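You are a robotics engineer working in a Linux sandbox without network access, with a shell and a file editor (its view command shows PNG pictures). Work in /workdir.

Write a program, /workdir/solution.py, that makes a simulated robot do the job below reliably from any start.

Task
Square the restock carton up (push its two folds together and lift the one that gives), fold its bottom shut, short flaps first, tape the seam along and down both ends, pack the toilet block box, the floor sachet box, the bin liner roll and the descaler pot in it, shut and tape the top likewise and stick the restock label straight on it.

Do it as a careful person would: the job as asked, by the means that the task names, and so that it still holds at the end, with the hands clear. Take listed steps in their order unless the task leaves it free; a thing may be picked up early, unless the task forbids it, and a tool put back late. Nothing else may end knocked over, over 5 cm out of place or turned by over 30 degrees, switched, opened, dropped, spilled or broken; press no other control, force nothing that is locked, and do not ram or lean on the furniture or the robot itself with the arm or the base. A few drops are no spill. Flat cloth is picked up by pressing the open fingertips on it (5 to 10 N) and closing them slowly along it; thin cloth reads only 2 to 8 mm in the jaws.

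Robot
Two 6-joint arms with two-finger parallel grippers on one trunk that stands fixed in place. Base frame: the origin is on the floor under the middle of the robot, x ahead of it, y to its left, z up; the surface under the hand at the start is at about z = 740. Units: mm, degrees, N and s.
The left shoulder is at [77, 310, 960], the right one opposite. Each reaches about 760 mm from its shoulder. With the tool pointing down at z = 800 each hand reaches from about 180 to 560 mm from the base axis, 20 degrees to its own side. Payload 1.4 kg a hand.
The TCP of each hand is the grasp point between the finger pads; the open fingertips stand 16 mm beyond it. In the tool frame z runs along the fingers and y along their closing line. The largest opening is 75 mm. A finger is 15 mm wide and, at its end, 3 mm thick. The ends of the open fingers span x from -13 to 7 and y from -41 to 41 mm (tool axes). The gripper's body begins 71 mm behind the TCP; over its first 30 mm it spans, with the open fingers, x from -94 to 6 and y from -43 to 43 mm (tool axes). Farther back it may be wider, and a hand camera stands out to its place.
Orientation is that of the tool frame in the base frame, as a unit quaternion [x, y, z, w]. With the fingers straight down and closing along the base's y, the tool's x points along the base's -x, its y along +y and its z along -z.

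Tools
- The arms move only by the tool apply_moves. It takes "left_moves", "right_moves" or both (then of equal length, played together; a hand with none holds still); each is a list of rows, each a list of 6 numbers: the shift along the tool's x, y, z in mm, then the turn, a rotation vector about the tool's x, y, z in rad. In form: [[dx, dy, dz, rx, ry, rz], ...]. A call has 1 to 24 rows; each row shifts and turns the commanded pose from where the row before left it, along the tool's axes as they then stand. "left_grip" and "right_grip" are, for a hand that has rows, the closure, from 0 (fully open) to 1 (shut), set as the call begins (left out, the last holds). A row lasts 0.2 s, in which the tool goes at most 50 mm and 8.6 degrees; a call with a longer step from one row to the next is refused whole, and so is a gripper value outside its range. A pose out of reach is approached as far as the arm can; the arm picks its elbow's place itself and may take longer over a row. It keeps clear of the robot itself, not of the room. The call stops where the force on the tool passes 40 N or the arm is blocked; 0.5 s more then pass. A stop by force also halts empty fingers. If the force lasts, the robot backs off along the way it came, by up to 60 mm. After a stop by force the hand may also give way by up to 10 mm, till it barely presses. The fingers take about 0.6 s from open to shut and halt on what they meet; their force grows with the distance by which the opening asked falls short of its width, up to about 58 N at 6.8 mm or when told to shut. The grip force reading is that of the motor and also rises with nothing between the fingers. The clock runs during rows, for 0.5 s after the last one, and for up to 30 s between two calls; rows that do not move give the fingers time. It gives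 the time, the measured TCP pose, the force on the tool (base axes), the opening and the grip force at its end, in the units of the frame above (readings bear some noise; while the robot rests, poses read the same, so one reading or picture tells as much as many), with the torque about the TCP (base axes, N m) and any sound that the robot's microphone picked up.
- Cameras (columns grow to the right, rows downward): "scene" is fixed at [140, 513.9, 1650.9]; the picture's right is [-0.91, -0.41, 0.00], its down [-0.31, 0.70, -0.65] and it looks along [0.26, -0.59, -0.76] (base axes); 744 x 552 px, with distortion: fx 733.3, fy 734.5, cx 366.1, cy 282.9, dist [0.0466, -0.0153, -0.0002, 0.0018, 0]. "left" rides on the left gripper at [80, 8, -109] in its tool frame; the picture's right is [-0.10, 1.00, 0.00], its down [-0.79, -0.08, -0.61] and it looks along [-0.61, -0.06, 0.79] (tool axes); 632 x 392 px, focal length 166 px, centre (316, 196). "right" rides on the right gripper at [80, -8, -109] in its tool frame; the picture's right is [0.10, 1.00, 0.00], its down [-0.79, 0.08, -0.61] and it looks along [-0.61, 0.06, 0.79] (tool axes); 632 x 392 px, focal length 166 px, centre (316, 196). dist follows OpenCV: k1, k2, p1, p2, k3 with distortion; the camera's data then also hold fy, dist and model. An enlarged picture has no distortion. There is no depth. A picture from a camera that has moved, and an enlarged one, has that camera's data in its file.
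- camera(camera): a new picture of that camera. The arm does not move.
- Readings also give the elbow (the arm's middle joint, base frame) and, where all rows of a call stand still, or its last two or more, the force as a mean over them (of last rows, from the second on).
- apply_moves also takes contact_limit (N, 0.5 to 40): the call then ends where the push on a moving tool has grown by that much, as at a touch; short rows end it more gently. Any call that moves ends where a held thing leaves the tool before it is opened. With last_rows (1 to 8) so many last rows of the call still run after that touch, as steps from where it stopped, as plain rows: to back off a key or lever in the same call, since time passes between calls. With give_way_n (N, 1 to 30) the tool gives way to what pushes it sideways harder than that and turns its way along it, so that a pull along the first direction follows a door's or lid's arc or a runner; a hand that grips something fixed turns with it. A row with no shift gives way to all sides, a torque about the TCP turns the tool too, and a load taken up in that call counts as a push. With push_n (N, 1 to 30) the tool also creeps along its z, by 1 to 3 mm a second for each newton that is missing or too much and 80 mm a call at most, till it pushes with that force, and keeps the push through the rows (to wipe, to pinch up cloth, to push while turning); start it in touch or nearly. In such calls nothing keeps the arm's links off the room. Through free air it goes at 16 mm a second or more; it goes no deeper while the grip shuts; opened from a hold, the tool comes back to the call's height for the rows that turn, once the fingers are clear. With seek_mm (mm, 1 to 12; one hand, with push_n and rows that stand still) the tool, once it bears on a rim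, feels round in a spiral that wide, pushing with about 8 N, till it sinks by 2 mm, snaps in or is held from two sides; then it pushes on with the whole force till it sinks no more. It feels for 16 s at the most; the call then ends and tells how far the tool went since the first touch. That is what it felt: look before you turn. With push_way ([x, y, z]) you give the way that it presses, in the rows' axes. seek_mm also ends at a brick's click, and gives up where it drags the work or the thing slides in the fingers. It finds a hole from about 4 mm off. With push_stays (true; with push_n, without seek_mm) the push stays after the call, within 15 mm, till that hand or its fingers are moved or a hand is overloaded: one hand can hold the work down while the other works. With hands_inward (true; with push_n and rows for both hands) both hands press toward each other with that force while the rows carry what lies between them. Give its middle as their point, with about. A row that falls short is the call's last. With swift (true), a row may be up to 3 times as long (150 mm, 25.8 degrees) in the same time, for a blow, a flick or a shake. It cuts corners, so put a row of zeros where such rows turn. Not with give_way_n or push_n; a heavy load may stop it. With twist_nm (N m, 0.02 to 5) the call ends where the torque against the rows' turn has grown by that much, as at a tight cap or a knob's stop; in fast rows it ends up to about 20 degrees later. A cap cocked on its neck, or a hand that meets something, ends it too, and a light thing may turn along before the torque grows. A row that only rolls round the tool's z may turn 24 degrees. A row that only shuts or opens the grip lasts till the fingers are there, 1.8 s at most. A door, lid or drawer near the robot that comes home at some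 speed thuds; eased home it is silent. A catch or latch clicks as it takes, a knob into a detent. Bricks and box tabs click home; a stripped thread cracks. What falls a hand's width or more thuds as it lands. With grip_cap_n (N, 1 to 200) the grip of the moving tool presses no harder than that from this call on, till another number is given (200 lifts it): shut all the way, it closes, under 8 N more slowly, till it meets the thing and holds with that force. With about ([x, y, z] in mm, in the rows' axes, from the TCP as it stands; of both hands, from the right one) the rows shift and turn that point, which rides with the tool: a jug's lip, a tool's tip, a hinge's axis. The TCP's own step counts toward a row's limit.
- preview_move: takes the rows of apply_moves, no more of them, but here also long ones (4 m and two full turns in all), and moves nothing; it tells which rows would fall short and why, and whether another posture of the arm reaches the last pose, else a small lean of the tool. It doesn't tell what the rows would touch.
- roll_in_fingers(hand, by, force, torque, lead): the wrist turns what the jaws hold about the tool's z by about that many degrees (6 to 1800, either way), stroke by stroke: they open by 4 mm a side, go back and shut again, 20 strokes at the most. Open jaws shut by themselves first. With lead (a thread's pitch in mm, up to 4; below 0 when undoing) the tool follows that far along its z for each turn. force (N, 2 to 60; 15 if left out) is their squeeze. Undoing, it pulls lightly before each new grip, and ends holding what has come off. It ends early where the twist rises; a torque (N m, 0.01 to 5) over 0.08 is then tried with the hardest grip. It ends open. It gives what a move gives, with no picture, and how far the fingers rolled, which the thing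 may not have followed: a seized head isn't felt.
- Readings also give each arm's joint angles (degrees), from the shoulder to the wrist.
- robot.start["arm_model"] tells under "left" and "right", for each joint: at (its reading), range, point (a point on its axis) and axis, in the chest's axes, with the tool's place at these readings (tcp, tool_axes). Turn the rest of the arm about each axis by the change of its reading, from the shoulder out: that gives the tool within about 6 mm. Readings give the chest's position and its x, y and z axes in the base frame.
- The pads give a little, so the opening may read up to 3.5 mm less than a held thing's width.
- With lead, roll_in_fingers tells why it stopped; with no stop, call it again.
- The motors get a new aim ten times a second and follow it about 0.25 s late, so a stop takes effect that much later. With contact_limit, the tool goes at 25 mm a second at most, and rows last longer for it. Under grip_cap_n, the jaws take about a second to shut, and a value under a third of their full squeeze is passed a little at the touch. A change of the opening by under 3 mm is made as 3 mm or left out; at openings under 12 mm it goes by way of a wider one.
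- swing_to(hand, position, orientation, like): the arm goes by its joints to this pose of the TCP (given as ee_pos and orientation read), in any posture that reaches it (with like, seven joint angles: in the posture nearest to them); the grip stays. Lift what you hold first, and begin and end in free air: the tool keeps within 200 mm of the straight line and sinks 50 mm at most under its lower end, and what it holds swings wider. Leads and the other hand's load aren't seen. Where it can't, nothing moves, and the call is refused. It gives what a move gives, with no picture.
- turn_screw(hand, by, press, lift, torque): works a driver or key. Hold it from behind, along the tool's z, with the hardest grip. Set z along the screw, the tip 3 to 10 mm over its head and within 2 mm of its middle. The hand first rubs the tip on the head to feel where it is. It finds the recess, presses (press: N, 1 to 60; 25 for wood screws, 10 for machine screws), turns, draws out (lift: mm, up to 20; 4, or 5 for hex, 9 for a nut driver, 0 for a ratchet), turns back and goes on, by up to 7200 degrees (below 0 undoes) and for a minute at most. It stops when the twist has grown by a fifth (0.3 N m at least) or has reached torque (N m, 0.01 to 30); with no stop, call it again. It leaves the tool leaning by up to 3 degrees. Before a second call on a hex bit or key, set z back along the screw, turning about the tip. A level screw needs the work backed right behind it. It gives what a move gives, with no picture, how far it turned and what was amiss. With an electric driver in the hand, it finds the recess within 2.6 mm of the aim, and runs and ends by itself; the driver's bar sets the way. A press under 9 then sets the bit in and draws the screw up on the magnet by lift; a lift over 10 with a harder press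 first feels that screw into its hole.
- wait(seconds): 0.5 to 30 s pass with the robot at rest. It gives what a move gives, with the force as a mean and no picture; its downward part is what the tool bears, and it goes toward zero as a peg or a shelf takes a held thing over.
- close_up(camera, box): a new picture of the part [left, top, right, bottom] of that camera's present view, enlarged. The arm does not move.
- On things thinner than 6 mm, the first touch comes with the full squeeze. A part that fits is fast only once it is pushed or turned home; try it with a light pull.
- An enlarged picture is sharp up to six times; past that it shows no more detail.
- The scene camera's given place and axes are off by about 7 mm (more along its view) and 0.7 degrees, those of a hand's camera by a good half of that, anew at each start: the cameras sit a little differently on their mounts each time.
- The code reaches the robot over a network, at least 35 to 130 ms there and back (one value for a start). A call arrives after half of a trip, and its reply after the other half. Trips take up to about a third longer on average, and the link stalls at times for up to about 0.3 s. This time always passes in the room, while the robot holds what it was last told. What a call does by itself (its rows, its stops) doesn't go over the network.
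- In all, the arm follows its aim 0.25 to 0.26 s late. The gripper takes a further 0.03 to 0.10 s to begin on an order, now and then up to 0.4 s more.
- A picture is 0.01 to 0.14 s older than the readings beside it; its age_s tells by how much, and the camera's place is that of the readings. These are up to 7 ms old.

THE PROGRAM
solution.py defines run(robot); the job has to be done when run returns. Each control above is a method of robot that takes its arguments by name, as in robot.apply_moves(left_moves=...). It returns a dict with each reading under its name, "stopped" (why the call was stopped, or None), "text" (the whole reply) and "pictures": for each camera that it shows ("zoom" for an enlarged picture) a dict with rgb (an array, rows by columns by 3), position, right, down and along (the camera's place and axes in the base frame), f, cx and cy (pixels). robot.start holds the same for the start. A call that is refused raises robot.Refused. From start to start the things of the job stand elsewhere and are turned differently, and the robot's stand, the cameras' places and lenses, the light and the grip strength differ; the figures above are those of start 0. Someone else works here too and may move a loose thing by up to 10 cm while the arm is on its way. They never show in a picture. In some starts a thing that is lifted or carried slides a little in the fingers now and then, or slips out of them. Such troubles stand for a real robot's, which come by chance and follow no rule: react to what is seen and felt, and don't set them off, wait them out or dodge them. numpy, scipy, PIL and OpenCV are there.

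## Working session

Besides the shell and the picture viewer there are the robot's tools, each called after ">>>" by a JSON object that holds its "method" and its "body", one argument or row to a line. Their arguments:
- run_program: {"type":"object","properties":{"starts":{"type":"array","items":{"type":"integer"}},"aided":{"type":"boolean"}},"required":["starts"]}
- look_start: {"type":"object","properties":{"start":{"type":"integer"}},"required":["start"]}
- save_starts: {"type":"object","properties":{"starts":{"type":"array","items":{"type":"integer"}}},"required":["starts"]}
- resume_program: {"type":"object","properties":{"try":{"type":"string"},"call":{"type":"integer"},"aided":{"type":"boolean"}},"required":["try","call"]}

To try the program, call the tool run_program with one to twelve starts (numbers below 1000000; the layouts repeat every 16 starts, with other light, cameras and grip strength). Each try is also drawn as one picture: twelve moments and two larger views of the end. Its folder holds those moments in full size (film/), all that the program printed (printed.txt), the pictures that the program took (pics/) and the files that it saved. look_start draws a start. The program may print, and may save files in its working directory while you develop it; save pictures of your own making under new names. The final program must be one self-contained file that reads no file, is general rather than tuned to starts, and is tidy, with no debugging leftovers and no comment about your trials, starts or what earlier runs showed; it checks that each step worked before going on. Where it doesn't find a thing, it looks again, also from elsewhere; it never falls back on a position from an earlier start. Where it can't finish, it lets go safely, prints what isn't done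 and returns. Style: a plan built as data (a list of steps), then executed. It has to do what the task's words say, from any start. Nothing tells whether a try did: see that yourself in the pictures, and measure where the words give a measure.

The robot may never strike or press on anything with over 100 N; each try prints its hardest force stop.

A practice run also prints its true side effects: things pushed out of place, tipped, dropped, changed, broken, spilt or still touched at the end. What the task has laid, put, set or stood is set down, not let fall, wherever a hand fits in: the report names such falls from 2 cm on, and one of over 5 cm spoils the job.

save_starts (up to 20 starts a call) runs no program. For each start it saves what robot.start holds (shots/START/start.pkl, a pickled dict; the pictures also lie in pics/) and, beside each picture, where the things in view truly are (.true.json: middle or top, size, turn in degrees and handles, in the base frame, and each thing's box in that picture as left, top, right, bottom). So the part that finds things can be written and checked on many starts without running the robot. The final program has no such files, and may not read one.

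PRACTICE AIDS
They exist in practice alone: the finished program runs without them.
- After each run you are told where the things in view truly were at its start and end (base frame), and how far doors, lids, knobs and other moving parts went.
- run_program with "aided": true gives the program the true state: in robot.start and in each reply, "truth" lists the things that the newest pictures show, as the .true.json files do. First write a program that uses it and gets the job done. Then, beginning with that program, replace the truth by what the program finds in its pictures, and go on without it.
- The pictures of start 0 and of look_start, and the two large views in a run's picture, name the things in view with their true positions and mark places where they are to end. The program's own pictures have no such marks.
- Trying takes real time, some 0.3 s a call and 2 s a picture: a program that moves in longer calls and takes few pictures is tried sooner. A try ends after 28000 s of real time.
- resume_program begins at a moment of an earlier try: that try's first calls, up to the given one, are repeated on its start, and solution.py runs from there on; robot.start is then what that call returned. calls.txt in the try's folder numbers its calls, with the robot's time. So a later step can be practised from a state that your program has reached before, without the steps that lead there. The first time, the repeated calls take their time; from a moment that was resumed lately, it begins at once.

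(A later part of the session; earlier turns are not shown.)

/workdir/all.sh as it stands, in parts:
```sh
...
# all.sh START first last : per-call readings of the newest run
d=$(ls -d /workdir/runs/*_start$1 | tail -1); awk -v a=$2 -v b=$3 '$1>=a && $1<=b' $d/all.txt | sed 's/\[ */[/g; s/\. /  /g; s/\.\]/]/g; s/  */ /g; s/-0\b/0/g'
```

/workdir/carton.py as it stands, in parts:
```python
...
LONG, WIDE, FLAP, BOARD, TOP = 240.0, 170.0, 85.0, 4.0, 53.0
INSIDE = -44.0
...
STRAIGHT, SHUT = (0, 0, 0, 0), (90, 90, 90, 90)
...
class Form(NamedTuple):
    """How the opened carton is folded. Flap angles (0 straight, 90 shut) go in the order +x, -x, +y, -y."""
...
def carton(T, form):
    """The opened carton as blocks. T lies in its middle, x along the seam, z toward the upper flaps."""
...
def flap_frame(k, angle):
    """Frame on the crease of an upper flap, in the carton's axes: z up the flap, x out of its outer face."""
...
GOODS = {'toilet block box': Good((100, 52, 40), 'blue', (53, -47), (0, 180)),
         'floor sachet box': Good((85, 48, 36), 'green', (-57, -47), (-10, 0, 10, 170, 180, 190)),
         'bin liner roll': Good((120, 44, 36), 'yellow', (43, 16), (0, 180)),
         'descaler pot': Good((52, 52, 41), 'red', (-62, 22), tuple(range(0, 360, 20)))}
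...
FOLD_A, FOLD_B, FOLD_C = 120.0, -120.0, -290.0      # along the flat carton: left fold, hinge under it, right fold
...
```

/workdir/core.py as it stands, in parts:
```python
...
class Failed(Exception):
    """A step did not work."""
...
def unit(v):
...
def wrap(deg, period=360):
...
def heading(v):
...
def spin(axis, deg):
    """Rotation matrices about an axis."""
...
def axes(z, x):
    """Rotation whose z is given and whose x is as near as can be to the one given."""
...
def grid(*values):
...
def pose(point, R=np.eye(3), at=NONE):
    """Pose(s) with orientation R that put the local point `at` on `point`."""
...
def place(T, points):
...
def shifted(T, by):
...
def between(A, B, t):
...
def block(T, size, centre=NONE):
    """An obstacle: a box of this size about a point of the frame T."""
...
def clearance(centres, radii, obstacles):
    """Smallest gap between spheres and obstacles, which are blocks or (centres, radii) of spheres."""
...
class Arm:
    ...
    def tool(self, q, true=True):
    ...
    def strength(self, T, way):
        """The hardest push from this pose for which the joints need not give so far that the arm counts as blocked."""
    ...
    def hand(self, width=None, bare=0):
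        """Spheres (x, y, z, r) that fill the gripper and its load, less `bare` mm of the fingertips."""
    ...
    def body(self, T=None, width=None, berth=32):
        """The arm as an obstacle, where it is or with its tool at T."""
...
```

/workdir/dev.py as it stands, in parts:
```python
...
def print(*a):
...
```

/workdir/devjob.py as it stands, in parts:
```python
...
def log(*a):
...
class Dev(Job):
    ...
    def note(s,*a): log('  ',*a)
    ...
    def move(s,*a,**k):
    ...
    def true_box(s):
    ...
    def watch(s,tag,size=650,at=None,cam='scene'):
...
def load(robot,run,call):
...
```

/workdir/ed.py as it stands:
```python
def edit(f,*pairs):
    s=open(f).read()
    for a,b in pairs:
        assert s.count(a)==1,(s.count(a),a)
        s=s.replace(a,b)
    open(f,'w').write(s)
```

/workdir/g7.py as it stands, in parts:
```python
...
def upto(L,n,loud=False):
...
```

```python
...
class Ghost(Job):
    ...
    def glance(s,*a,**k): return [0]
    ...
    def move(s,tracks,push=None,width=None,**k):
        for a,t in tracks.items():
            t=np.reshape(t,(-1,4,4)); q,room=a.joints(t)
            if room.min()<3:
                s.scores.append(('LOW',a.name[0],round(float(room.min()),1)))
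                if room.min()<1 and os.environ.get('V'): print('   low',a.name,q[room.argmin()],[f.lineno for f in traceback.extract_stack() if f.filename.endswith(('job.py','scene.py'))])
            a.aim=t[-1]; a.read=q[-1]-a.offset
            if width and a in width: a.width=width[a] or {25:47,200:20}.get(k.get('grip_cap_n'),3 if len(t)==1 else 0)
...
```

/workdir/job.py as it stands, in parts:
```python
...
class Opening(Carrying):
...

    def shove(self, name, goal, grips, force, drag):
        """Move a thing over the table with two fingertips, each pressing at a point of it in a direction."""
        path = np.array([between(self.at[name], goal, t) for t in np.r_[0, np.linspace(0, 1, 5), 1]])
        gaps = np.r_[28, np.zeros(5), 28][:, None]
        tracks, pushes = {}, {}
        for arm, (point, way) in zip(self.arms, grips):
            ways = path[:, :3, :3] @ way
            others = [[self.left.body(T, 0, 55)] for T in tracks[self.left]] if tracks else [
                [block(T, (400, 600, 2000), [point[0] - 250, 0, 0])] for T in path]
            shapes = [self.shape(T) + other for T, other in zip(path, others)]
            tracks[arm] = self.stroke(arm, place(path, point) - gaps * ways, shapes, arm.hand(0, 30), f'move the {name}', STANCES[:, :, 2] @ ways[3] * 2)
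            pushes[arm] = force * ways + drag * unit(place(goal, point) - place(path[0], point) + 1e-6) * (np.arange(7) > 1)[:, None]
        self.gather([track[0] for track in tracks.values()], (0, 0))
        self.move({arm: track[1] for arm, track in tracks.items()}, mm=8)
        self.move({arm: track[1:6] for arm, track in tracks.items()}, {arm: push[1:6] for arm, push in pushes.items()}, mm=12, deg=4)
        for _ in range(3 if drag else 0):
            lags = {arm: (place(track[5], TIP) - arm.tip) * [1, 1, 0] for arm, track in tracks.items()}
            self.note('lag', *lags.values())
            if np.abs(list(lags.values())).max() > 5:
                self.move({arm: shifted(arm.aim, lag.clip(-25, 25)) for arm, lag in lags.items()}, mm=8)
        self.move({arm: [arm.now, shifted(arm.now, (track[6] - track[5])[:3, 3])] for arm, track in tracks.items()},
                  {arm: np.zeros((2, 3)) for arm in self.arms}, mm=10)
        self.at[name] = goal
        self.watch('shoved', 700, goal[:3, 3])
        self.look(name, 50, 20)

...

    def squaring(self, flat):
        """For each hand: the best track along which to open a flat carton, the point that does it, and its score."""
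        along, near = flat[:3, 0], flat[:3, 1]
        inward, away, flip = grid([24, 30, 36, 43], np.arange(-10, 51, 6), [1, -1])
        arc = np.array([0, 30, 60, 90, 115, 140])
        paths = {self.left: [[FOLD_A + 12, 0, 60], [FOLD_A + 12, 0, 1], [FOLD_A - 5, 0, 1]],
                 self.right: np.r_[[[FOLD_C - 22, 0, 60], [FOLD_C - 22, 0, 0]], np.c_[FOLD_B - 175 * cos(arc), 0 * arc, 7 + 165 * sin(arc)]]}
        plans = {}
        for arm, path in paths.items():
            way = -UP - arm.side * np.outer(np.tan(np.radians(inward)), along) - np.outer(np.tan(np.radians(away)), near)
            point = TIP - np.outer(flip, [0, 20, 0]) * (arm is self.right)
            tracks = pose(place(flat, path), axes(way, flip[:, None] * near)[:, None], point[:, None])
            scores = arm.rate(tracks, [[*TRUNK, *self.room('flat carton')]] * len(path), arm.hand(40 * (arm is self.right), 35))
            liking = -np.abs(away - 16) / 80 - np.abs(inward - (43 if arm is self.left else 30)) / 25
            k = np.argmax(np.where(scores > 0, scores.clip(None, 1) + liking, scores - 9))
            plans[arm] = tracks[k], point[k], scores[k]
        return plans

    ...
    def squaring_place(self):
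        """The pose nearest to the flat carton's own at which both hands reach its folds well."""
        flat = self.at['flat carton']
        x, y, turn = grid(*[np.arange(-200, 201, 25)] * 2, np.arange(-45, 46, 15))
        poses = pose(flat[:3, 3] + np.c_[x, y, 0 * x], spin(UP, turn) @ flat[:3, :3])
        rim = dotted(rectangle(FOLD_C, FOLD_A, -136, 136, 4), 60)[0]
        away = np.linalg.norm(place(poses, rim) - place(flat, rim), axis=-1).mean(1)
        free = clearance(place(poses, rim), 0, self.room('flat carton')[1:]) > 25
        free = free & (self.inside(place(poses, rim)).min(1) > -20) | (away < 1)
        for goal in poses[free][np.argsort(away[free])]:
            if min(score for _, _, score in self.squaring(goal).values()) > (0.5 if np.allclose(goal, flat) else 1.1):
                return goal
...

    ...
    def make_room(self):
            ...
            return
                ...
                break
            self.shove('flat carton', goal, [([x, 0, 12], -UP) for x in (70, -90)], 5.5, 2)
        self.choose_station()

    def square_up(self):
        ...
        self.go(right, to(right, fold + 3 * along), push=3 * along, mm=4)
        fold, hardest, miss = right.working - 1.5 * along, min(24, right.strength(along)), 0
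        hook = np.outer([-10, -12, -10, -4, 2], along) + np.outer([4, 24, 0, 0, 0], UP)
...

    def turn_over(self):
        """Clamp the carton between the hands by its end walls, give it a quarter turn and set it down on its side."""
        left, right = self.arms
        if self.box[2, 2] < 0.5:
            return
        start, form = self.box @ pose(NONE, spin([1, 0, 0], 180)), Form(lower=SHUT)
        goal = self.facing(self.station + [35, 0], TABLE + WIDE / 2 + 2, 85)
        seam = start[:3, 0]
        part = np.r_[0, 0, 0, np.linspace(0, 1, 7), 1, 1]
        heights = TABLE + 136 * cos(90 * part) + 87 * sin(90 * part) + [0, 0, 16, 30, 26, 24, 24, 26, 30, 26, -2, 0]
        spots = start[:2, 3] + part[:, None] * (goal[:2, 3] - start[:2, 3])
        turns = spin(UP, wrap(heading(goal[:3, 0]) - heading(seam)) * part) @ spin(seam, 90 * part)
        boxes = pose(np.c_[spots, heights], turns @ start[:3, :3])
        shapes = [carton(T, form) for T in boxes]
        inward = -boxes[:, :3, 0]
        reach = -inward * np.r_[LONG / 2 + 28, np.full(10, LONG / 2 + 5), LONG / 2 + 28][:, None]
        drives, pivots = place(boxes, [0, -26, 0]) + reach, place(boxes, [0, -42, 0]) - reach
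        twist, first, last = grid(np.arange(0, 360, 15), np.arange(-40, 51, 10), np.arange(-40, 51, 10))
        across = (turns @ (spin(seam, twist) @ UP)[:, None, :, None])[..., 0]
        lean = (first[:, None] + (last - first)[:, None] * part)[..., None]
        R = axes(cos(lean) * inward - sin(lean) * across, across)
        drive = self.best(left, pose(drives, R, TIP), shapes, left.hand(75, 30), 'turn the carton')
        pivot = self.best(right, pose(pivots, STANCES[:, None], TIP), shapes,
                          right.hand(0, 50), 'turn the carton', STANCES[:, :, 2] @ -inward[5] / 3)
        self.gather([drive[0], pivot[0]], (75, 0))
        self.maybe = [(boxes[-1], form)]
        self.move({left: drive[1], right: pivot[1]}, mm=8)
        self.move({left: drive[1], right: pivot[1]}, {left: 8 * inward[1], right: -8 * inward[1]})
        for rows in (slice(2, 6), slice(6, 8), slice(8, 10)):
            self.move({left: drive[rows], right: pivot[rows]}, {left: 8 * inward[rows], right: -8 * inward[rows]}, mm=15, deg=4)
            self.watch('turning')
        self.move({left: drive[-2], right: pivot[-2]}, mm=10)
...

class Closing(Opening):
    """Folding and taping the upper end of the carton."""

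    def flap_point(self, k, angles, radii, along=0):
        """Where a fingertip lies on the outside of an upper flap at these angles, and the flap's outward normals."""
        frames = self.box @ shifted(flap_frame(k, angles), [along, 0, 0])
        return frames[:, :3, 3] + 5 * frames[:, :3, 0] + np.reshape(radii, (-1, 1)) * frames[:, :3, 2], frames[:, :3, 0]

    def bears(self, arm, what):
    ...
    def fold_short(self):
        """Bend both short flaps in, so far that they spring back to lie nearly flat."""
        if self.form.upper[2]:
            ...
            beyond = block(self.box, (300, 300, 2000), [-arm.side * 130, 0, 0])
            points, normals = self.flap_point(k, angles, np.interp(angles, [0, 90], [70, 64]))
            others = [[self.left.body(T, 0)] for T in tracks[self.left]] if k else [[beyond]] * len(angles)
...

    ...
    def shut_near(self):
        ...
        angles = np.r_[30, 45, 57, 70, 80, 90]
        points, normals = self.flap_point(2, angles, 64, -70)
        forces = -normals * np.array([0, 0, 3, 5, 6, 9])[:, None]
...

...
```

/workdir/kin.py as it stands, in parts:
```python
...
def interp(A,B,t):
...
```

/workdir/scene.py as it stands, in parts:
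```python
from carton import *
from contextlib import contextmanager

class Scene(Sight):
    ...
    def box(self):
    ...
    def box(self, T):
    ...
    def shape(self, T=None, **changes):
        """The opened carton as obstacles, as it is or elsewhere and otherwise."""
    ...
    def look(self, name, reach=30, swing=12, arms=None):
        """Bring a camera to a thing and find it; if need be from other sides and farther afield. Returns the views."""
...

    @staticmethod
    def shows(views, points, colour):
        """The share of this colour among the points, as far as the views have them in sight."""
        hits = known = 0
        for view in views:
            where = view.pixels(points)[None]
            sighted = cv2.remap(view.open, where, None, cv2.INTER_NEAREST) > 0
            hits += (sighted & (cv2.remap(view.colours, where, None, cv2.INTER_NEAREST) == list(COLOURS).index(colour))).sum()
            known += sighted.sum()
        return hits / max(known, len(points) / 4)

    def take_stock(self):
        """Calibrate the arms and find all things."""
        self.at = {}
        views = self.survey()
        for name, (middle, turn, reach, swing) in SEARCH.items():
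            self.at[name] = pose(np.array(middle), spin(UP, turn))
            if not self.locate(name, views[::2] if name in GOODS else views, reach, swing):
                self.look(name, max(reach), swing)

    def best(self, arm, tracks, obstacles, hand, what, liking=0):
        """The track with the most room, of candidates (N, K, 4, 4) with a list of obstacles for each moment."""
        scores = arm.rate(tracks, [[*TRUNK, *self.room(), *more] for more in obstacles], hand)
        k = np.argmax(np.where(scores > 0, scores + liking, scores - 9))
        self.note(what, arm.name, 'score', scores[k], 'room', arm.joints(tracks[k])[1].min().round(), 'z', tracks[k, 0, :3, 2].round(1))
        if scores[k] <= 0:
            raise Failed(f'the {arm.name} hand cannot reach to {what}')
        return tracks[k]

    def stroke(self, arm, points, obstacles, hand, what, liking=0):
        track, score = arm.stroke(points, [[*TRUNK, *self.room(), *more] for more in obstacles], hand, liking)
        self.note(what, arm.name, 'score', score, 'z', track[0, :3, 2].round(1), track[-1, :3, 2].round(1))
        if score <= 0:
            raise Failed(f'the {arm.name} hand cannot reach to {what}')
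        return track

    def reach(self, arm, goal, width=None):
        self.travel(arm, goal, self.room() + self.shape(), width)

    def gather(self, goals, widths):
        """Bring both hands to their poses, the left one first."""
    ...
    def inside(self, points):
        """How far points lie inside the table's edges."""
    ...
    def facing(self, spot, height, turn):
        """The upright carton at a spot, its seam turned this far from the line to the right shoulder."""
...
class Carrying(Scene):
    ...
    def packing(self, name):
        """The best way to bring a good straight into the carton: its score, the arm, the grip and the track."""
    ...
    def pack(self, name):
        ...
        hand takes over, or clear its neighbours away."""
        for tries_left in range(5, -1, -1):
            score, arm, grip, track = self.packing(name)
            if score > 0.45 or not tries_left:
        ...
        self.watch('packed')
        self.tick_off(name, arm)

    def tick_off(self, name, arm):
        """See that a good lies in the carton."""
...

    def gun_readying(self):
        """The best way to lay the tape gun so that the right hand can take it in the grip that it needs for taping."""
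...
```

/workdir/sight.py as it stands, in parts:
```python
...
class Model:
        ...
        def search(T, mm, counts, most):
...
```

View /workdir/shots/5/pics/000_scene.png

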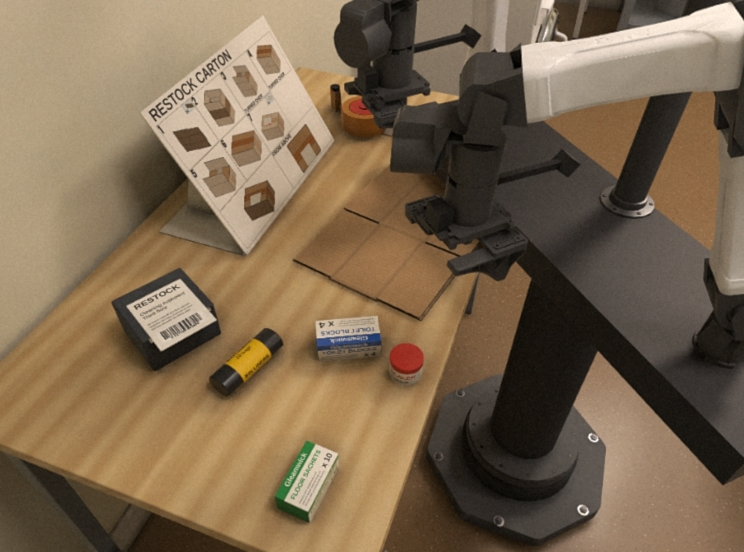

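```bash
cd /workdir && grep -l "robot's body" runs/061_start*/log.txt; for s in 5 3 1 0; do grep -E "^(35|36|65|66|71|72) " runs/061_start$s/all.txt | sed 's/\[ */[/g; s/\. /  /g; s/\.\]/]/g; s/  */ /g' | cut -c1-260 | sed "s/^/$s: /"; done | head -24
```

```text
runs/061_start0/log.txt
runs/061_start14/log.txt
5: 65 121.6 | l [304 451 988] e[0 -1 1] P[0 0 0] F[0 -0 -2] w0 q[-31 -2 101 66 87 -11] | r [-61 -542 823] e[-0 1 1] P[0 0 0] F[1 2 -2] w75 q[-109 10 129 42 114 91]
5: 71 138.8 | l [304 451 989] e[0 -0 1] P[0 0 0] F[0 -0 -1] w0 q[-31 -2 101 66 87 -11] | r [662 -9 755] e[-0 -4 -1] P[0 0 0] F[-7 -3 2] w44 q[25 72 52 8 87 -3]
3: 65 123.9 | l [455 49 801] e[0 0 -1] P[0 0 0] F[-6 1 2] w0 q[17 43 98 15 52 24] | r [303 -452 990] e[-1 -0 2] P[0 0 0] F[0 1 -1] w0 q[-32 -0 100 65 87 -12]
3: 66 127.4 | l [455 49 801] e[0 1 -1] P[0 0 0] F[-4 0 1] w0 q[17 43 98 16 52 24] | r [416 -375 808] e[-2 0 -2] P[0 0 0] F[-3 1 3] w40 q[-27 19 137 -11 58 -2]
3: 71 132.1 | l [459 41 742] e[-0 2 -1] P[-0 -0 -8] F[-4 0 10] w0 q[18 52 97 7 53 26] | r [429 -396 752] e[-0 1 -1] P[0 0 0] F[1 -2 -6] w40 q[-27 31 135 -22 58 -1]
3: 72 134.1 | l [459 41 742] e[-0 1 -1] P[-0 -0 -8] F[-3 2 9] w0 q[18 52 97 7 53 26] | r [432 -373 751] e[-1 -1 -1] P[0 0 0] F[3 -2 -2] w40 q[-23 30 136 -25 61 2]
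1: 35 76.3 | l [460 -13 780] e[-3 2 -2] P[0 0 0] F[0 0 1] w0 q[28 50 85 31 71 80] | r [541 -153 784] e[1 2 2] P[0 0 0] F[-9 -3 1] w0 q[16 53 70 45 93 40]
1: 36 77.7 | l [463 -14 757] e[-0 0 3] P[0 0 0] F[-1 1 3] w0 q[28 53 86 27 70 80] | r [540 -153 759] e[-1 2 5] P[0 0 0] F[0 -1 3] w0 q[16 55 72 41 93 40]
1: 66 128.0 | l [449 65 798] e[-0 -0 -1] P[0 0 0] F[1 -0 1] w20 q[21 29 130 -21 72 61] | r [601 -315 806] e[-10 6 -2] P[0 0 0] F[-5 1 -1] w60 q[-11 53 71 34 57 -25]
0: 35 59.2 | l [302 450 1006] e[-0 0 0] P[0 0 0] F[0 -0 -0] w75 q[-34 -3 99 70 86 -13] | r [300 -493 828] e[8 -4 7] P[0 0 0] F[5 -1 -0] w44 q[-36 -1 159 -28 93 4]
0: 65 107.9 | l [302 450 1023] e[0 -0 -0] P[0 0 0] F[-0 -1 0] w75 q[-33 -3 94 74 86 -13] | r [301 -494 831] e[9 -5 10] P[0 0 0] F[6 -2 -1] w44 q[-35 -1 158 -27 93 3]
0: 71 112.2 | l [302 450 1039] e[-0 -0 -2] P[0 0 0] F[-4 -2 -3] w75 q[-33 -2 89 78 86 -13] | r [302 -494 828] e[1 0 0] P[0 0 0] F[1 -1 -1] w44 q[-35 -0 159 -30 93 3]
```

```bash
cd /workdir && python3 - <<'EOF'
from ed import edit
s=open('job.py').read()
i=s.index('    def shove('); k=s.index('    def squaring(')
s=s[:i]+'''    @staticmethod
    def beside(path, point, way):
        """Where a fingertip comes in, presses at a point of a thing that goes along a path, and leaves;
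        and the ways in which it presses. The path rests for two moments at either end."""
        ways, idle = path[:, :3, :3] @ way, len(path) - 4
        return place(path, point) - np.pad(np.zeros((idle, 1)), ((2, 2), (0, 0)), constant_values=25) * ways + np.outer(
            np.pad(np.zeros(idle + 2), 1, constant_values=30), UP), ways

    def clamp(self, tracks, ways, force, width=0):
        """Take a thing between the hands, lead it along their tracks and let it go."""
        left, right = self.arms
        self.gather([tracks[left][0], tracks[right][0]], (width, 0))
        self.move({arm: track[1:3] for arm, track in tracks.items()}, mm=9)
        spans = []
        for k in range(2, len(tracks[left]) - 2):
            self.move({arm: track[k] for arm, track in tracks.items()}, {arm: force * ways[arm][k] for arm in tracks}, mm=13, deg=4)
            spans.append(np.linalg.norm(left.tip - right.tip))
            if k % 2: self.watch(f'clamped {spans[-1]:.0f}', 650, (left.tip + right.tip) / 2)
            if spans[-1] < spans[0] - 8 - force:
                raise Failed('the carton has slipped from between the hands')
        self.move({arm: [arm.now, shifted(arm.now, (track[-2] - track[-3])[:3, 3]), shifted(arm.now, (track[-1] - track[-3])[:3, 3])]
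                   for arm, track in tracks.items()}, dict.fromkeys(tracks, np.zeros((3, 3))), mm=10)

    def shove(self, name, goal, choices, force, steep):
        """Slide a thing over the table between two fingertips. Each choice gives a point and a way to press for each hand."""
        path = np.array([between(self.at[name], goal, t) for t in np.linspace(-0.5, 1.5, 9).clip(0, 1)])
        room, plans = [[*TRUNK, *self.room(name), *self.shape(T)] for T in path], []
        for grips in choices:
            tracks, ways, scores = {}, {}, []
            others = [block(pose(point), (150, 150, 2000)) for point in place(path, grips[1][0])]
            for arm, grip in zip(self.arms, grips):
                points, ways[arm] = self.beside(path, *grip)
                tracks[arm], score = arm.stroke(points, [near + [other] for near, other in zip(room, others)], arm.hand(0, 20),
                                                5 * unit(ways[arm] - steep * UP) @ STANCES[:, :, 2].T)
                others = [arm.body(T, 0, 55) for T in tracks[arm]]
                scores.append(min(score, 1, 3 * (tracks[arm][:, :3, 2] * ways[arm]).sum(1).min() + 0.3))
            plans.append((min(scores), tracks, ways))
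            self.note('choice', grips[0][0], scores)
        score, tracks, ways = max(plans, key=lambda plan: plan[0])
        self.note('shove', 'both', 'score', score)
        if score <= 0:
            raise Failed(f'the hands cannot reach to slide the {name}')
        self.clamp(tracks, ways, force)
        self.at[name] = goal
        self.look(name, 50, 20)

    def move_carton(self, goal):
        self.shove('carton', goal, [[([side * (LONG / 2 + 5), 0, 15], [-side, 0, 0]) for side in (1, -1)]], 6, 0.6)

    def move_flat(self, goal):
        folds = [[([FOLD_A + 4, y, -1], [-1, 0, 0]), ([FOLD_C - 4, y, -1], [1, 0, 0])] for y in (30, 95)]
        flaps = [[([x, 139 * side, -1], [0, -side, 0]) for side in sides] for x in (50, -85) for sides in ((1, -1), (-1, 1))]
        self.shove('flat carton', goal, folds + flaps, 3.5, 2.2)

'''+s[k:]
i=s.index('    def turn_over('); k=s.index('class Closing')
s=s[:i]+'''    def turn_over(self):
        """Clamp the carton by its end walls, close to the near side so that its weight helps, give it
        a quarter turn and set it down on its side."""
        left, right = self.arms
        if self.box[2, 2] < 0.5:
            return
        start, form, axis = self.box @ pose(NONE, spin([1, 0, 0], 180)), Form(lower=SHUT), np.array([0, -54, 9])
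        goal = self.facing(self.station + [30, 0], TABLE, 85)
        roll, height, part = np.transpose([(0, 127, 0)] * 3 + [(6, 160, 0.1), (22, 190, 0.25), (45, 202, 0.35), (68, 200, 0.45),
                                                              (90, 180, 0.55)] + [(90, 139, 1)] * 3)
        spots = place(start, axis) + part[:, None] * (goal[:3, 3] - place(start, axis))
        turns = spin(UP, wrap(heading(goal[:3, 0]) - heading(start[:3, 0])) * (2 * part).clip(0, 1)) @ spin(start[:3, 0], roll)
        path = pose(np.c_[spots[:, :2], TABLE + height], turns @ start[:3, :3], axis)
        swept = [[block(T, (LONG + BOARD, 330, 330), [0, 0, 25])] for T in path]
        (drives, inward), (pivots, outward) = (self.beside(path, axis + [side * (LONG / 2 + 5), 0, 0], [-side, 0, 0]) for side in (1, -1))
        twist, first, last = grid(np.arange(0, 360, 15), np.arange(-40, 51, 10), np.arange(-40, 51, 10))
        across = (turns @ (spin(start[:3, 0], twist) @ UP)[:, None, :, None])[..., 0]
        lean = (first[:, None] + (last - first)[:, None] * roll / 90)[..., None]
        jaws = axes(cos(lean) * inward - sin(lean) * across, across)
        tracks = {left: self.best(left, pose(drives, jaws, TIP), swept, left.hand(44, 20), 'turn the carton'),
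                  right: self.stroke(right, pivots, swept, right.hand(0, 20), 'turn the carton', 3 * outward @ STANCES[:, :, 2].T)}
        self.maybe = [(path[-1], form)]
        self.clamp(tracks, {left: inward, right: outward}, 8, 44)
        self.maybe, self.box, self.form = [(self.box, self.form)], path[-1], form
        self.watch('set down')
        self.look('carton', 50, 15)
        if self.box[2, 2] > 0.5:
            raise Failed('the carton has not turned')


'''+s[k:]
open('job.py','w').write(s)
edit('job.py',
("            plans[arm] = tracks[k], point[k], scores[k]\n","            plans[arm] = tracks[k], point[k], min(scores[k], (arm.strength(tracks[k, 1], -arm.side * along) - 14) / 3.5)\n"),
("min(24, right.strength(along)), 0","min(24, *[arm.strength(arm.now, -arm.side * along) for arm in self.arms]), 0"),
("self.shove('flat carton', goal, [([x, 0, 12], -UP) for x in (70, -90)], 5.5, 2)","self.move_flat(goal)"),
('''        away = np.linalg.norm(place(poses, rim) - place(flat, rim), axis=-1).mean(1)
        free = clearance(place(poses, rim), 0, self.room('flat carton')[1:]) > 25
        free = free & (self.inside(place(poses, rim)).min(1) > -20) | (away < 1)
''','''        here, there, room = place(flat, rim), place(poses, rim), self.room('flat carton')[1:]
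        away, gap = np.linalg.norm(there - here, axis=-1).mean(1), clearance(here, 0, room)
        free = np.all([clearance(here + t * (there - here), 0, room) > min(30, gap + 30 * t) for t in (0.25, 0.5, 0.75, 1)], 0)
        free = free & (self.inside(there).min(1) > -20) | (away < 1)
'''),
('''        frames = self.box @ shifted(flap_frame(k, angles), [along, 0, 0])
        return frames[:, :3, 3] + 5 * frames[:, :3, 0] + np.reshape(radii, (-1, 1)) * frames[:, :3, 2], frames[:, :3, 0]
''','''        frames = self.box @ flap_frame(k, angles)
        return place(frames, [5, along, 0]) + np.reshape(radii, (-1, 1)) * frames[:, :3, 2], frames[:, :3, 0]
'''),
('''        """Bend both short flaps in, so far that they spring back to lie nearly flat."""''',
 '''        """Bend both short flaps in, so far that they spring back to lie nearly flat. The fingertips
        press toward the sharper corners, which brings a skewed carton square."""'''),
("self.flap_point(k, angles, np.interp(angles, [0, 90], [70, 64]))","self.flap_point(k, angles, np.interp(angles, [0, 90], [70, 64]), 2.4 * (90 - self.form.corner))"),
("self.flap_point(2, angles, 64, -70)","self.flap_point(2, angles, 64, 70)"),
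)
edit('scene.py',
('''        for tries_left in range(5, -1, -1):
            score, arm, grip, track = self.packing(name)''','''        if self.within(name):
            return self.tick_off(name, [])
        for tries_left in range(5, -1, -1):
            score, arm, grip, track = self.packing(name)'''),
("        self.tick_off(name, arm)\n","        self.tick_off(name, [arm])\n"))
s=open('scene.py').read()
i=s.index('    def tick_off('); k=s.index('    def gun_readying(')
s=s[:i]+'''    def within(self, name):
        return (np.abs(place(np.linalg.inv(self.box), self.at[name][:3, 3])[:2]) < (LONG / 2, WIDE / 2)).all()

    def tick_off(self, name, arms):
        """See that a good lies in the carton. If it does not show there, seek it on the table."""
        x, y = grid(np.arange(-48, 49, 6), np.arange(-30, 31, 6))
        points = place(self.box, np.c_[GOODS[name].slot + np.c_[x, y], 0 * x + INSIDE + 38])
        share = self.shows(self.glance(points, arms=arms), points, GOODS[name].colour) if arms else 1
        self.note('in carton', name, share)
        if share < 0.02:
            self.at[name] = pose([*self.at[name][:2, 3], TABLE + GOODS[name].size[2] / 2])
            with suppress(Failed):
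                self.look(name, 220, 180)
            if not self.within(name):
                raise Failed(f'the {name} has not come into the carton')
        self.packed[name] = self.at.pop(name)

'''+s[k:]
s=s.replace('from contextlib import contextmanager','from contextlib import contextmanager, suppress')
open('scene.py','w').write(s)
EOF
OMP_NUM_THREADS=1 python3 - <<'EOF'
import sys; sys.path.insert(0,'/workdir')
from g7 import *
for L in (1,5,6,10):
    print('L',L); g=upto(L,1,True)
for L in (0,5,9):
    print('L',L); g=upto(L,11,True); print(g.scores[-6:])
EOF
```

```text
L 1
   station [ 470. -130.] flat [ 21.8 -12.2   0.    0.    0.   -0.3]
   carry toilet block box score 0.4306665934373586 right [ 395. -455.] 60
   choice [124.0, 30, -1] [1, np.float64(0.2657726150324488)]
   choice [124.0, 95, -1] [1, np.float64(-0.005242041316927015)]
   choice [50, 139, -1] [1, np.float64(-1.6)]
   choice [50, -139, -1] [np.float64(-0.36471690791255434), 1]
   choice [-85, 139, -1] [np.float64(0.9529215494791666), np.float64(-1.6582643636815932)]
   choice [-85, -139, -1] [np.float64(-1.1589043535667065), 1]
   shove both score 0.2657726150324488
   station [ 470. -130.] flat [ 0.  0.  0.  0.  0. -0.]
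L 5
   station [ 440. -130.] flat [153.4  45.8   0.    0.    0.    0.5]
   carry toilet block box score 0.8871733292864092 right [ -55. -545.] 160
   carry bin liner roll score 0.6105255841012526 right [  80. -725.] 0
   carry descaler pot score 0.3877779930814001 right [ 305. -455.] 0
   choice [124.0, 30, -1] [1, np.float64(-4.114721298217773)]
   choice [124.0, 95, -1] [1, np.float64(-4.087025960286458)]
   choice [50, 139, -1] [np.float64(0.8598591679806955), np.float64(0.10189364733607159)]
   choice [50, -139, -1] [np.float64(-1.6), np.float64(-2.278221845626831)]
   choice [-85, 139, -1] [np.float64(-0.7045555148693456), np.float64(0.15651393844444184)]
   choice [-85, -139, -1] [np.float64(-1.9474380337111807), np.float64(-1.0)]
   shove both score 0.10189364733607159
   station [ 440. -130.] flat [0. 0. 0. 0. 0. 0.]
L 6
   station [ 470. -130.] flat [ 4.7 24.6  0.   0.   0.   0. ]
   carry toilet block box score 0.4220477232483531 left [485. 310.] 0
   choice [124.0, 30, -1] [1, np.float64(0.7066995021941351)]
   choice [124.0, 95, -1] [1, np.float64(0.9233065108179803)]
   choice [50, 139, -1] [np.float64(0.9128231169234866), np.float64(-1.6)]
   choice [50, -139, -1] [np.float64(-0.8916458021772027), 1]
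   choice [-85, 139, -1] [np.float64(0.8319791158040365), np.float64(-1.4985260839184562)]
   choice [-85, -139, -1] [np.float64(-1.6), np.float64(0.9128231169234866)]
   shove both score 0.9233065108179803
   station [ 470. -130.] flat [-0.  0.  0.  0.  0.  0.]
L 10
   station [ 420. -140.] flat [ 95.5 -29.7   0.    0.    0.   -0.3]
   carry toilet block box score 0.9424570946355458 left [350. 220.] 40
   carry floor sachet box score 0.7349569970828991 left [530. 220.] 60
   choice [124.0, 30, -1] [1, np.float64(-2.4661406451824472)]
   choice [124.0, 95, -1] [1, np.float64(0.23622984773441225)]
   choice [50, 139, -1] [np.float64(0.6879291473388027), np.float64(-1.7567640940348308)]
   choice [50, -139, -1] [np.float64(-1.5742546719809778), np.float64(0.7080777976504447)]
   choice [-85, 139, -1] [np.float64(-1.6), np.float64(-1.4619459500033491)]
   choice [-85, -139, -1] [np.float64(-1.6), np.float64(0.8955460486628597)]
   shove both score 0.23622984773441225
   station [ 420. -140.] flat [ 0. -0.  0.  0.  0. -0.]
L 0
   turn the carton left score 0.9837958017985026 room 15.0 z [ 0.7 -0.6 -0.3]
   turn the carton right score 0.5443585713704427 z [ 0.3  0.8 -0.5] [ 0.3  0.9 -0.3]
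[('fold a long flap', 'r', 1.86), ('bend a long flap', 'l', 0.28), ('hold the flaps', 'l', 1.18), ('hold the carton', 'l', 1.11), ('turn the carton', 'l', 0.98), ('turn the carton', 'r', 0.54)]
L 5
   turn the carton left score 0.9837958017985026 room 15.0 z [ 0.7 -0.6 -0.3]
   turn the carton right score 0.49958038330078125 z [ 0.2  0.7 -0.7] [ 0.3  0.8 -0.5]
[('fold a long flap', 'r', 1.86), ('bend a long flap', 'l', 0.28), ('hold the flaps', 'l', 1.18), ('hold the carton', 'l', 1.11), ('turn the carton', 'l', 0.98), ('turn the carton', 'r', 0.5)]
L 9
   turn the carton left score 1.0073738098144531 room 20.0 z [ 0.8 -0.6 -0.3]
   turn the carton right score 0.5212109883626302 z [ 0.2  0.7 -0.7] [ 0.3  0.9 -0.3]
[('fold a long flap', 'r', 1.86), ('bend a long flap', 'l', 0.28), ('hold the flaps', 'l', 1.06), ('hold the carton', 'l', 1.11), ('turn the carton', 'l', 1.01), ('turn the carton', 'r', 0.52)]
```

```bash
cd /workdir && cat > t2.py <<'EOF'
from devjob import *
import re,glob
for st in (0,1,2,9):
    d=f'runs/061_start{st}'
    L=open(d+'/log.txt').read().split('\n'); A={int(l.split()[0]):l for l in open(d+'/all.txt')}
    calls=[int(re.search(r'#(\d+)',l).group(1)) for l in L if l.startswith('turning')][::3]
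    sets=[L[i+1] for i,l in enumerate(L) if l.startswith('set down')]
    begins=[int(re.search(r'call (\d+)',l).group(1)) for l in L if l.startswith('##### 11')]
    for c,b,res in zip(calls,begins,sets):
        j=pickle.load(open(f'{d}/st/{b}.pkl','rb')); T=j.true_box(); 
        n=max(k for k in A if k<c-1)
        for m in (n-1,n):
          o=f'{st} {m} '
          for a,part in zip(j.arms,A[m].split('|')[1:]):
            q=np.array([float(x) for x in re.search(r'q\[(.*?)\]',part).group(1).split()]); tip=np.array([float(x) for x in re.search(r'\[(.*?)\]',part).group(1).split()])
            P=pose(tip,a.tool(q)[:3,:3],TIP); P=np.linalg.inv(j.box)@P; h=a.hand(75 if a is j.left else 0); C=place(P,h[:,:3]); s=np.sign(P[0,3])
            gap=C[:,0]*s-h[:,3]-122; on=(np.abs(C[:,1])<87)&(C[:,2]<53+h[:,3]/2)
            o+=f'| {a.name[0]} tip {place(P,TIP).round()} z{P[:3,2].round(2)*100} gaps by depth {[round(float(gap[on&(h[:,2]==z)].min(initial=99))) for z in (12,0,-10,-20,-30,-40,-60)]} '
          print(o)
        print('   ->',res[:60])
EOF
OMP_NUM_THREADS=1 python3 t2.py 2>&1 | sed 's/\[ */[/g; s/\. /  /g; s/\.\]/]/g; s/  */ /g'
```

```text
0 263 | l tip [128 27 -2] z[-94 -17 -30] gaps by depth [3, 10, 15, 20, 38, 45, 57] | r tip [-128 40 -1] z[44 -84 -31] gaps by depth [1, 4, 8, 11, 14, 22, 62] 
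0 264 | l tip [127 27 -1] z[-94 -16 -29] gaps by depth [1, 8, 14, 19, 37, 43, 56] | r tip [-127 40 -1] z[45 -84 -31] gaps by depth [-1, 3, 6, 10, 12, 20, 61] 
 -> [491 -96 885] hd 136 z [-13 -13 -98] bB90 bW92 f
1 267 | l tip [128 24 -1] z[-94 -23 -25] gaps by depth [3, 10, 15, 21, 38, 45, 57] | r tip [-129 42 -5] z[43 -85 -31] gaps by depth [1, 5, 9, 12, 15, 18, 60] 
1 268 | l tip [127 24 1] z[-94 -23 -23] gaps by depth [2, 9, 14, 20, 37, 44, 56] | r tip [-126 42 -5] z[44 -85 -31] gaps by depth [-2, 3, 6, 10, 13, 15, 58] 
 -> [498 -128 829] hd 107 z [-96 -29 0] bB90 bW9
2 182 | l tip [127 27 -1] z[-93 -18 -31] gaps by depth [1, 8, 13, 18, 37, 43, 55] | r tip [-128 42 -3] z[39 -87 -31] gaps by depth [1, 4, 7, 10, 13, 15, 58] 
2 183 | l tip [126 26 -1] z[-94 -16 -30] gaps by depth [0, 7, 13, 18, 36, 42, 54] | r tip [-126 41 -3] z[39 -87 -31] gaps by depth [-1, 2, 5, 8, 11, 13, 55] 
 -> [478 -100 884] hd 137 z [-11 -12 -99] bB90 bW9
2 211 | l tip [127 25 -1] z[-94 -18 -30] gaps by depth [2, 8, 14, 19, 37, 43, 55] | r tip [-127 42 -2] z[45 -84 -31] gaps by depth [0, 4, 7, 10, 13, 21, 85] 
2 212 | l tip [126 26 0] z[-94 -18 -30] gaps by depth [1, 8, 13, 18, 36, 43, 55] | r tip [-126 41 -3] z[44 -84 -31] gaps by depth [-2, 2, 5, 8, 11, 19, 59] 
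 -> [480 -112 885] hd 131 z [-13 -12 -98] bB90 bW9
2 240 | l tip [127 25 -1] z[-94 -17 -31] gaps by depth [2, 8, 14, 19, 37, 43, 55] | r tip [-126 43 -3] z[51 -80 -32] gaps by depth [-1, 3, 6, 10, 12, 26, 99] 
2 241 | l tip [126 27 -0] z[-94 -15 -30] gaps by depth [1, 8, 13, 18, 36, 43, 55] | r tip [-125 42 -3] z[50 -80 -32] gaps by depth [-3, 1, 5, 8, 11, 24, 99] 
 -> [403 -128 853] hd 89 z [-100 1 0] bB90 f
9 252 | l tip [127 25 -1] z[-94 -25 -24] gaps by depth [2, 9, 14, 19, 37, 44, 56] | r tip [-128 42 -4] z[44 -84 -31] gaps by depth [1, 4, 7, 9, 11, 26, 99] 
9 253 | l tip [125 25 0] z[-94 -23 -24] gaps by depth [0, 7, 12, 18, 35, 42, 54] | r tip [-126 43 -2] z[45 -84 -31] gaps by depth [-1, 2, 5, 7, 9, 24, 99] 
 -> [483 -136 829] hd 109 z [-95 -32 -0] bB90 bT1
```

```bash
cd /workdir && grep -E "^(18[0-9]|21[0-5]|24[0-6]) " runs/061_start2/all.txt | sed 's/\[ */[/g; s/\. /  /g; s/\.\]/]/g; s/  */ /g' | sed -E 's/ q\[[^]]*\]//g' | cut -c1-200; grep -B6 -m1 "^turning" runs/061_start2/log.txt | sed 's/\[ */[/g; s/\. /  /g; s/\.\]/]/g; s/  */ /g' | cut -c1-200; grep -A1 -E "^turning" runs/061_start2/log.txt | sed 's/\[ */[/g; s/\. /  /g; s/\.\]/]/g; s/  */ /g' | cut -c1-130 | tail -16;  ls runs/061_start2/w | grep turning; cat pic.py
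```

```text
181 368.2 | l [301 -44 873] e[0 2 -3] P[0 0 0] F[0 0 2] w75 | r [515 -249 875] e[-1 0 -1] P[0 0 0] F[-6 6 1] w0
182 369.4 | l [316 -60 875] e[-2 1 -1] P[0 0 0] F[-4 7 3] w75 | r [500 -237 873] e[2 -2 -3] P[0 0 0] F[6 -5 -2] w0
183 370.6 | l [317 -60 875] e[-1 0 -1] P[6 -5 -0] F[-9 11 3] w75 | r [499 -235 873] e[1 0 -3] P[-6 5 0] F[10 -7 -2] w0
184 373.4 | l [352 -55 967] e[10 -13 28] P[5 -6 0] F[1 -4 -3] w75 | r [473 -228 942] e[-16 17 -4] P[-5 6 -0] F[-0 1 -2] w0
186 375.7 | l [388 -35 955] e[13 -11 24] P[4 -7 0] F[-5 2 2] w75 | r [476 -229 949] e[-12 18 3] P[-4 7 -0] F[-5 4 1] w0
188 378.2 | l [422 -24 961] e[7 -13 82] P[3 -8 0] F[-11 6 21] w73 | r [484 -227 931] e[-10 21 36] P[-3 8 -0] F[-3 -1 9] w0
210 418.9 | l [313 -59 874] e[-2 0 -2] P[0 0 0] F[0 2 1] w75 | r [518 -277 876] e[2 -1 -0] P[0 0 0] F[-5 2 1] w0
211 420.1 | l [330 -73 875] e[-1 2 -1] P[0 0 0] F[-3 4 0] w75 | r [501 -262 874] e[1 -2 -2] P[0 0 0] F[6 -5 -2] w0
212 421.1 | l [330 -74 876] e[-0 0 0] P[6 -6 -0] F[-9 11 -0] w75 | r [501 -260 873] e[1 -0 -3] P[-6 6 0] F[5 -6 -1] w0
213 424.0 | l [360 -63 964] e[8 -11 26] P[5 -6 0] F[-0 0 -2] w75 | r [479 -245 943] e[-11 15 -4] P[-5 6 -0] F[2 -1 -2] w0
215 426.4 | l [392 -41 956] e[12 -11 24] P[4 -7 0] F[-2 -0 1] w75 | r [479 -236 945] e[-10 19 -0] P[-4 7 -0] F[3 -4 -0] w0
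240 469.7 | l [333 -69 875] e[-1 2 -1] P[0 0 0] F[-3 4 1] w75 | r [489 -269 873] e[0 -2 -3] P[0 0 0] F[7 -7 -4] w0
241 470.7 | l [332 -71 876] e[-1 -0 -0] P[5 -6 -0] F[-8 11 2] w75 | r [489 -267 873] e[0 0 -3] P[-5 6 0] F[4 -6 -0] w0
242 473.5 | l [346 -53 933] e[-8 -2 -5] P[4 -7 -0] F[-5 5 -5] w75 | r [481 -260 943] e[-2 5 -4] P[-4 7 0] F[4 -5 -2] w0
244 475.8 | l [371 -33 934] e[-11 -4 2] P[4 -7 0] F[-9 7 1] w75 | r [484 -253 940] e[-1 4 -5] P[-4 7 -0] F[8 -8 -1] w0
246 478.2 | l [419 -25 892] e[3 -14 13] P[3 -8 -0] F[-4 1 4] w75 | r [484 -226 894] e[-11 23 -1] P[-3 8 0] F[0 -1 1] w0
taped2 #177 t351 | l [302 451 990] err [-2 -1 2] F[3 -0 1] w0 | r [465 -327 966] err [-2 0 -3] F[-2 1 -1] w60
 [429 -125 876] hd 140 z [-0 -0 -100] bB90 bW92 fB90 fT2 lB90 rB90 rT0 rW88
 seam 1.0
##### 11 lay the carton on its side t 350.9 call 177 MB 201
 turn the carton left score 1.18 room 18.0 z [0.8 -0.5 -0.3]
 turn the carton right score 1.07 room 16.0 z [0.3 0.9 -0.3]
turning #185 t373 | l [352 -55 967] err [10 -13 28] F[1 -4 -3] w75 | r [473 -228 942] err [-16 17 -4] F[-0 1 -2] w0
turning #189 t378 | l [422 -24 961] err [7 -13 82] F[-11 6 21] w73 | r [484 -227 931] err [-10 21 36] F[-3 -1 9] w0
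 [451 -125 876] hd 138 z [-0 -0 -100] bB90 bW92 fB90 fT-1 lB90 lW88 rB90 rT1 rW88
--
turning #214 t424 | l [360 -63 964] err [8 -11 26] F[-0 0 -2] w75 | r [479 -245 943] err [-11 15 -4] F[2 -1 -2] w0
 [430 -137 876] hd 135 z [0 0 -100] bB90 bW92 fB90 lB90 lT0 lW88 rB90 rT1 rW88
turning #216 t426 | l [392 -41 956] err [12 -11 24] F[-2 -0 1] w75 | r [479 -236 945] err [-10 19 -0] F[3 -4 -0] w0
 [430 -137 876] hd 135 z [-0 -0 -100] bB90 bW92 fB90 lB90 lT0 lW88 rB90 rT1 rW88
turning #218 t429 | l [422 -24 960] err [6 -13 81] F[-10 7 19] w73 | r [489 -229 936] err [-5 20 41] F[1 -4 8] w0
 [449 -136 876] hd 133 z [-0 -0 -100] bB90 bW92 fB90 lB90 lT0 lW88 rB90 rT1 rW88
--
turning #243 t474 | l [346 -53 933] err [-8 -2 -5] F[-5 5 -5] w75 | r [481 -260 943] err [-2 5 -4] F[4 -5 -2] w0
 [385 -182 889] hd 134 z [-71 -65 27] bB90 fB90 fT1 lB90 lT1 lW88 rB90 rT1 rW88
turning #245 t476 | l [371 -33 934] err [-11 -4 2] F[-9 7 1] w75 | r [484 -253 940] err [-1 4 -5] F[8 -8 -1] w0
 [418 -146 895] hd 125 z [-80 -56 -20] bB90 fB90 fT1 lB90 lT1 lW88 rB90 rT1 rW88
turning #247 t478 | l [419 -25 892] err [3 -14 13] F[-4 1 4] w75 | r [484 -226 894] err [-11 23 -1] F[0 -1 1] w0
 [404 -151 829] hd 90 z [-100 -0 0] bB90 fB90 fT1 lB90 lT1 lW88 rB90 rT1 rW88
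0185 turning.png
0187 turning.png
0189 turning.png
0214 turning.png
0216 turning.png
0218 turning.png
0243 turning.png
0245 turning.png
0247 turning.png
"""pic.py START first last [cols scale]: montage of the watch pictures of the newest run"""
import sys,glob,os
from vis import *
d=sorted(glob.glob(f'/workdir/runs/*_start{sys.argv[1]}'))[-1]
a=sys.argv[2:]; fs=[f for f in sorted(glob.glob(d+'/w/*.png')) if int(a[0])<=int(os.path.basename(f)[:4])<=int(a[1])]
ims=[]
for f in fs:
    i=np.array(Image.open(f).convert('RGB')); cv2.putText(i,os.path.basename(f)[:-4].lstrip('0'),(5,35),0,1.2,(0,255,255),2); ims.append(i)
mont(ims,int(a[2]) if len(a)>2 else 4,'v/a.png',float(a[3]) if len(a)>3 else .5)
```

```bash
cd /workdir && python3 pic.py 2 177 252 3 .62 && ls runs/061_start2/w | tr '\n' ' '
```

```text
0006 gripped.png 0012 lowered.png 0035 lifted.png 0040 pressed.png 0042 over.png 0053 pinched.png 0056 tipped.png 0067 gripped.png 0072 lowered.png 0080 short in.png 0082 free.png 0093 barred.png 0097 bent.png 0101 turned.png 0110 near shut.png 0120 bent.png 0128 held.png 0137 gripped.png 0152 half.png 0163 taped.png 0171 lowered.png 0177 taped2.png 0185 turning.png 0187 turning.png 0189 turning.png 0193 set down.png 0197 trouble.png 0214 turning.png 0216 turning.png 0218 turning.png 0222 set down.png 0226 trouble.png 0243 turning.png 0245 turning.png 0247 turning.png 0251 set down.png 0262 trouble.png 0278 pinched.png 0281 tipped.png 0292 gripped.png 0297 trouble.png 0308 lowered.png 0322 gripped.png 0327 trouble.png 0338 lowered.png 0351 gripped.png 0356 trouble.png 0367 lowered.png 0380 gripped.png 0387 trouble.png 
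```

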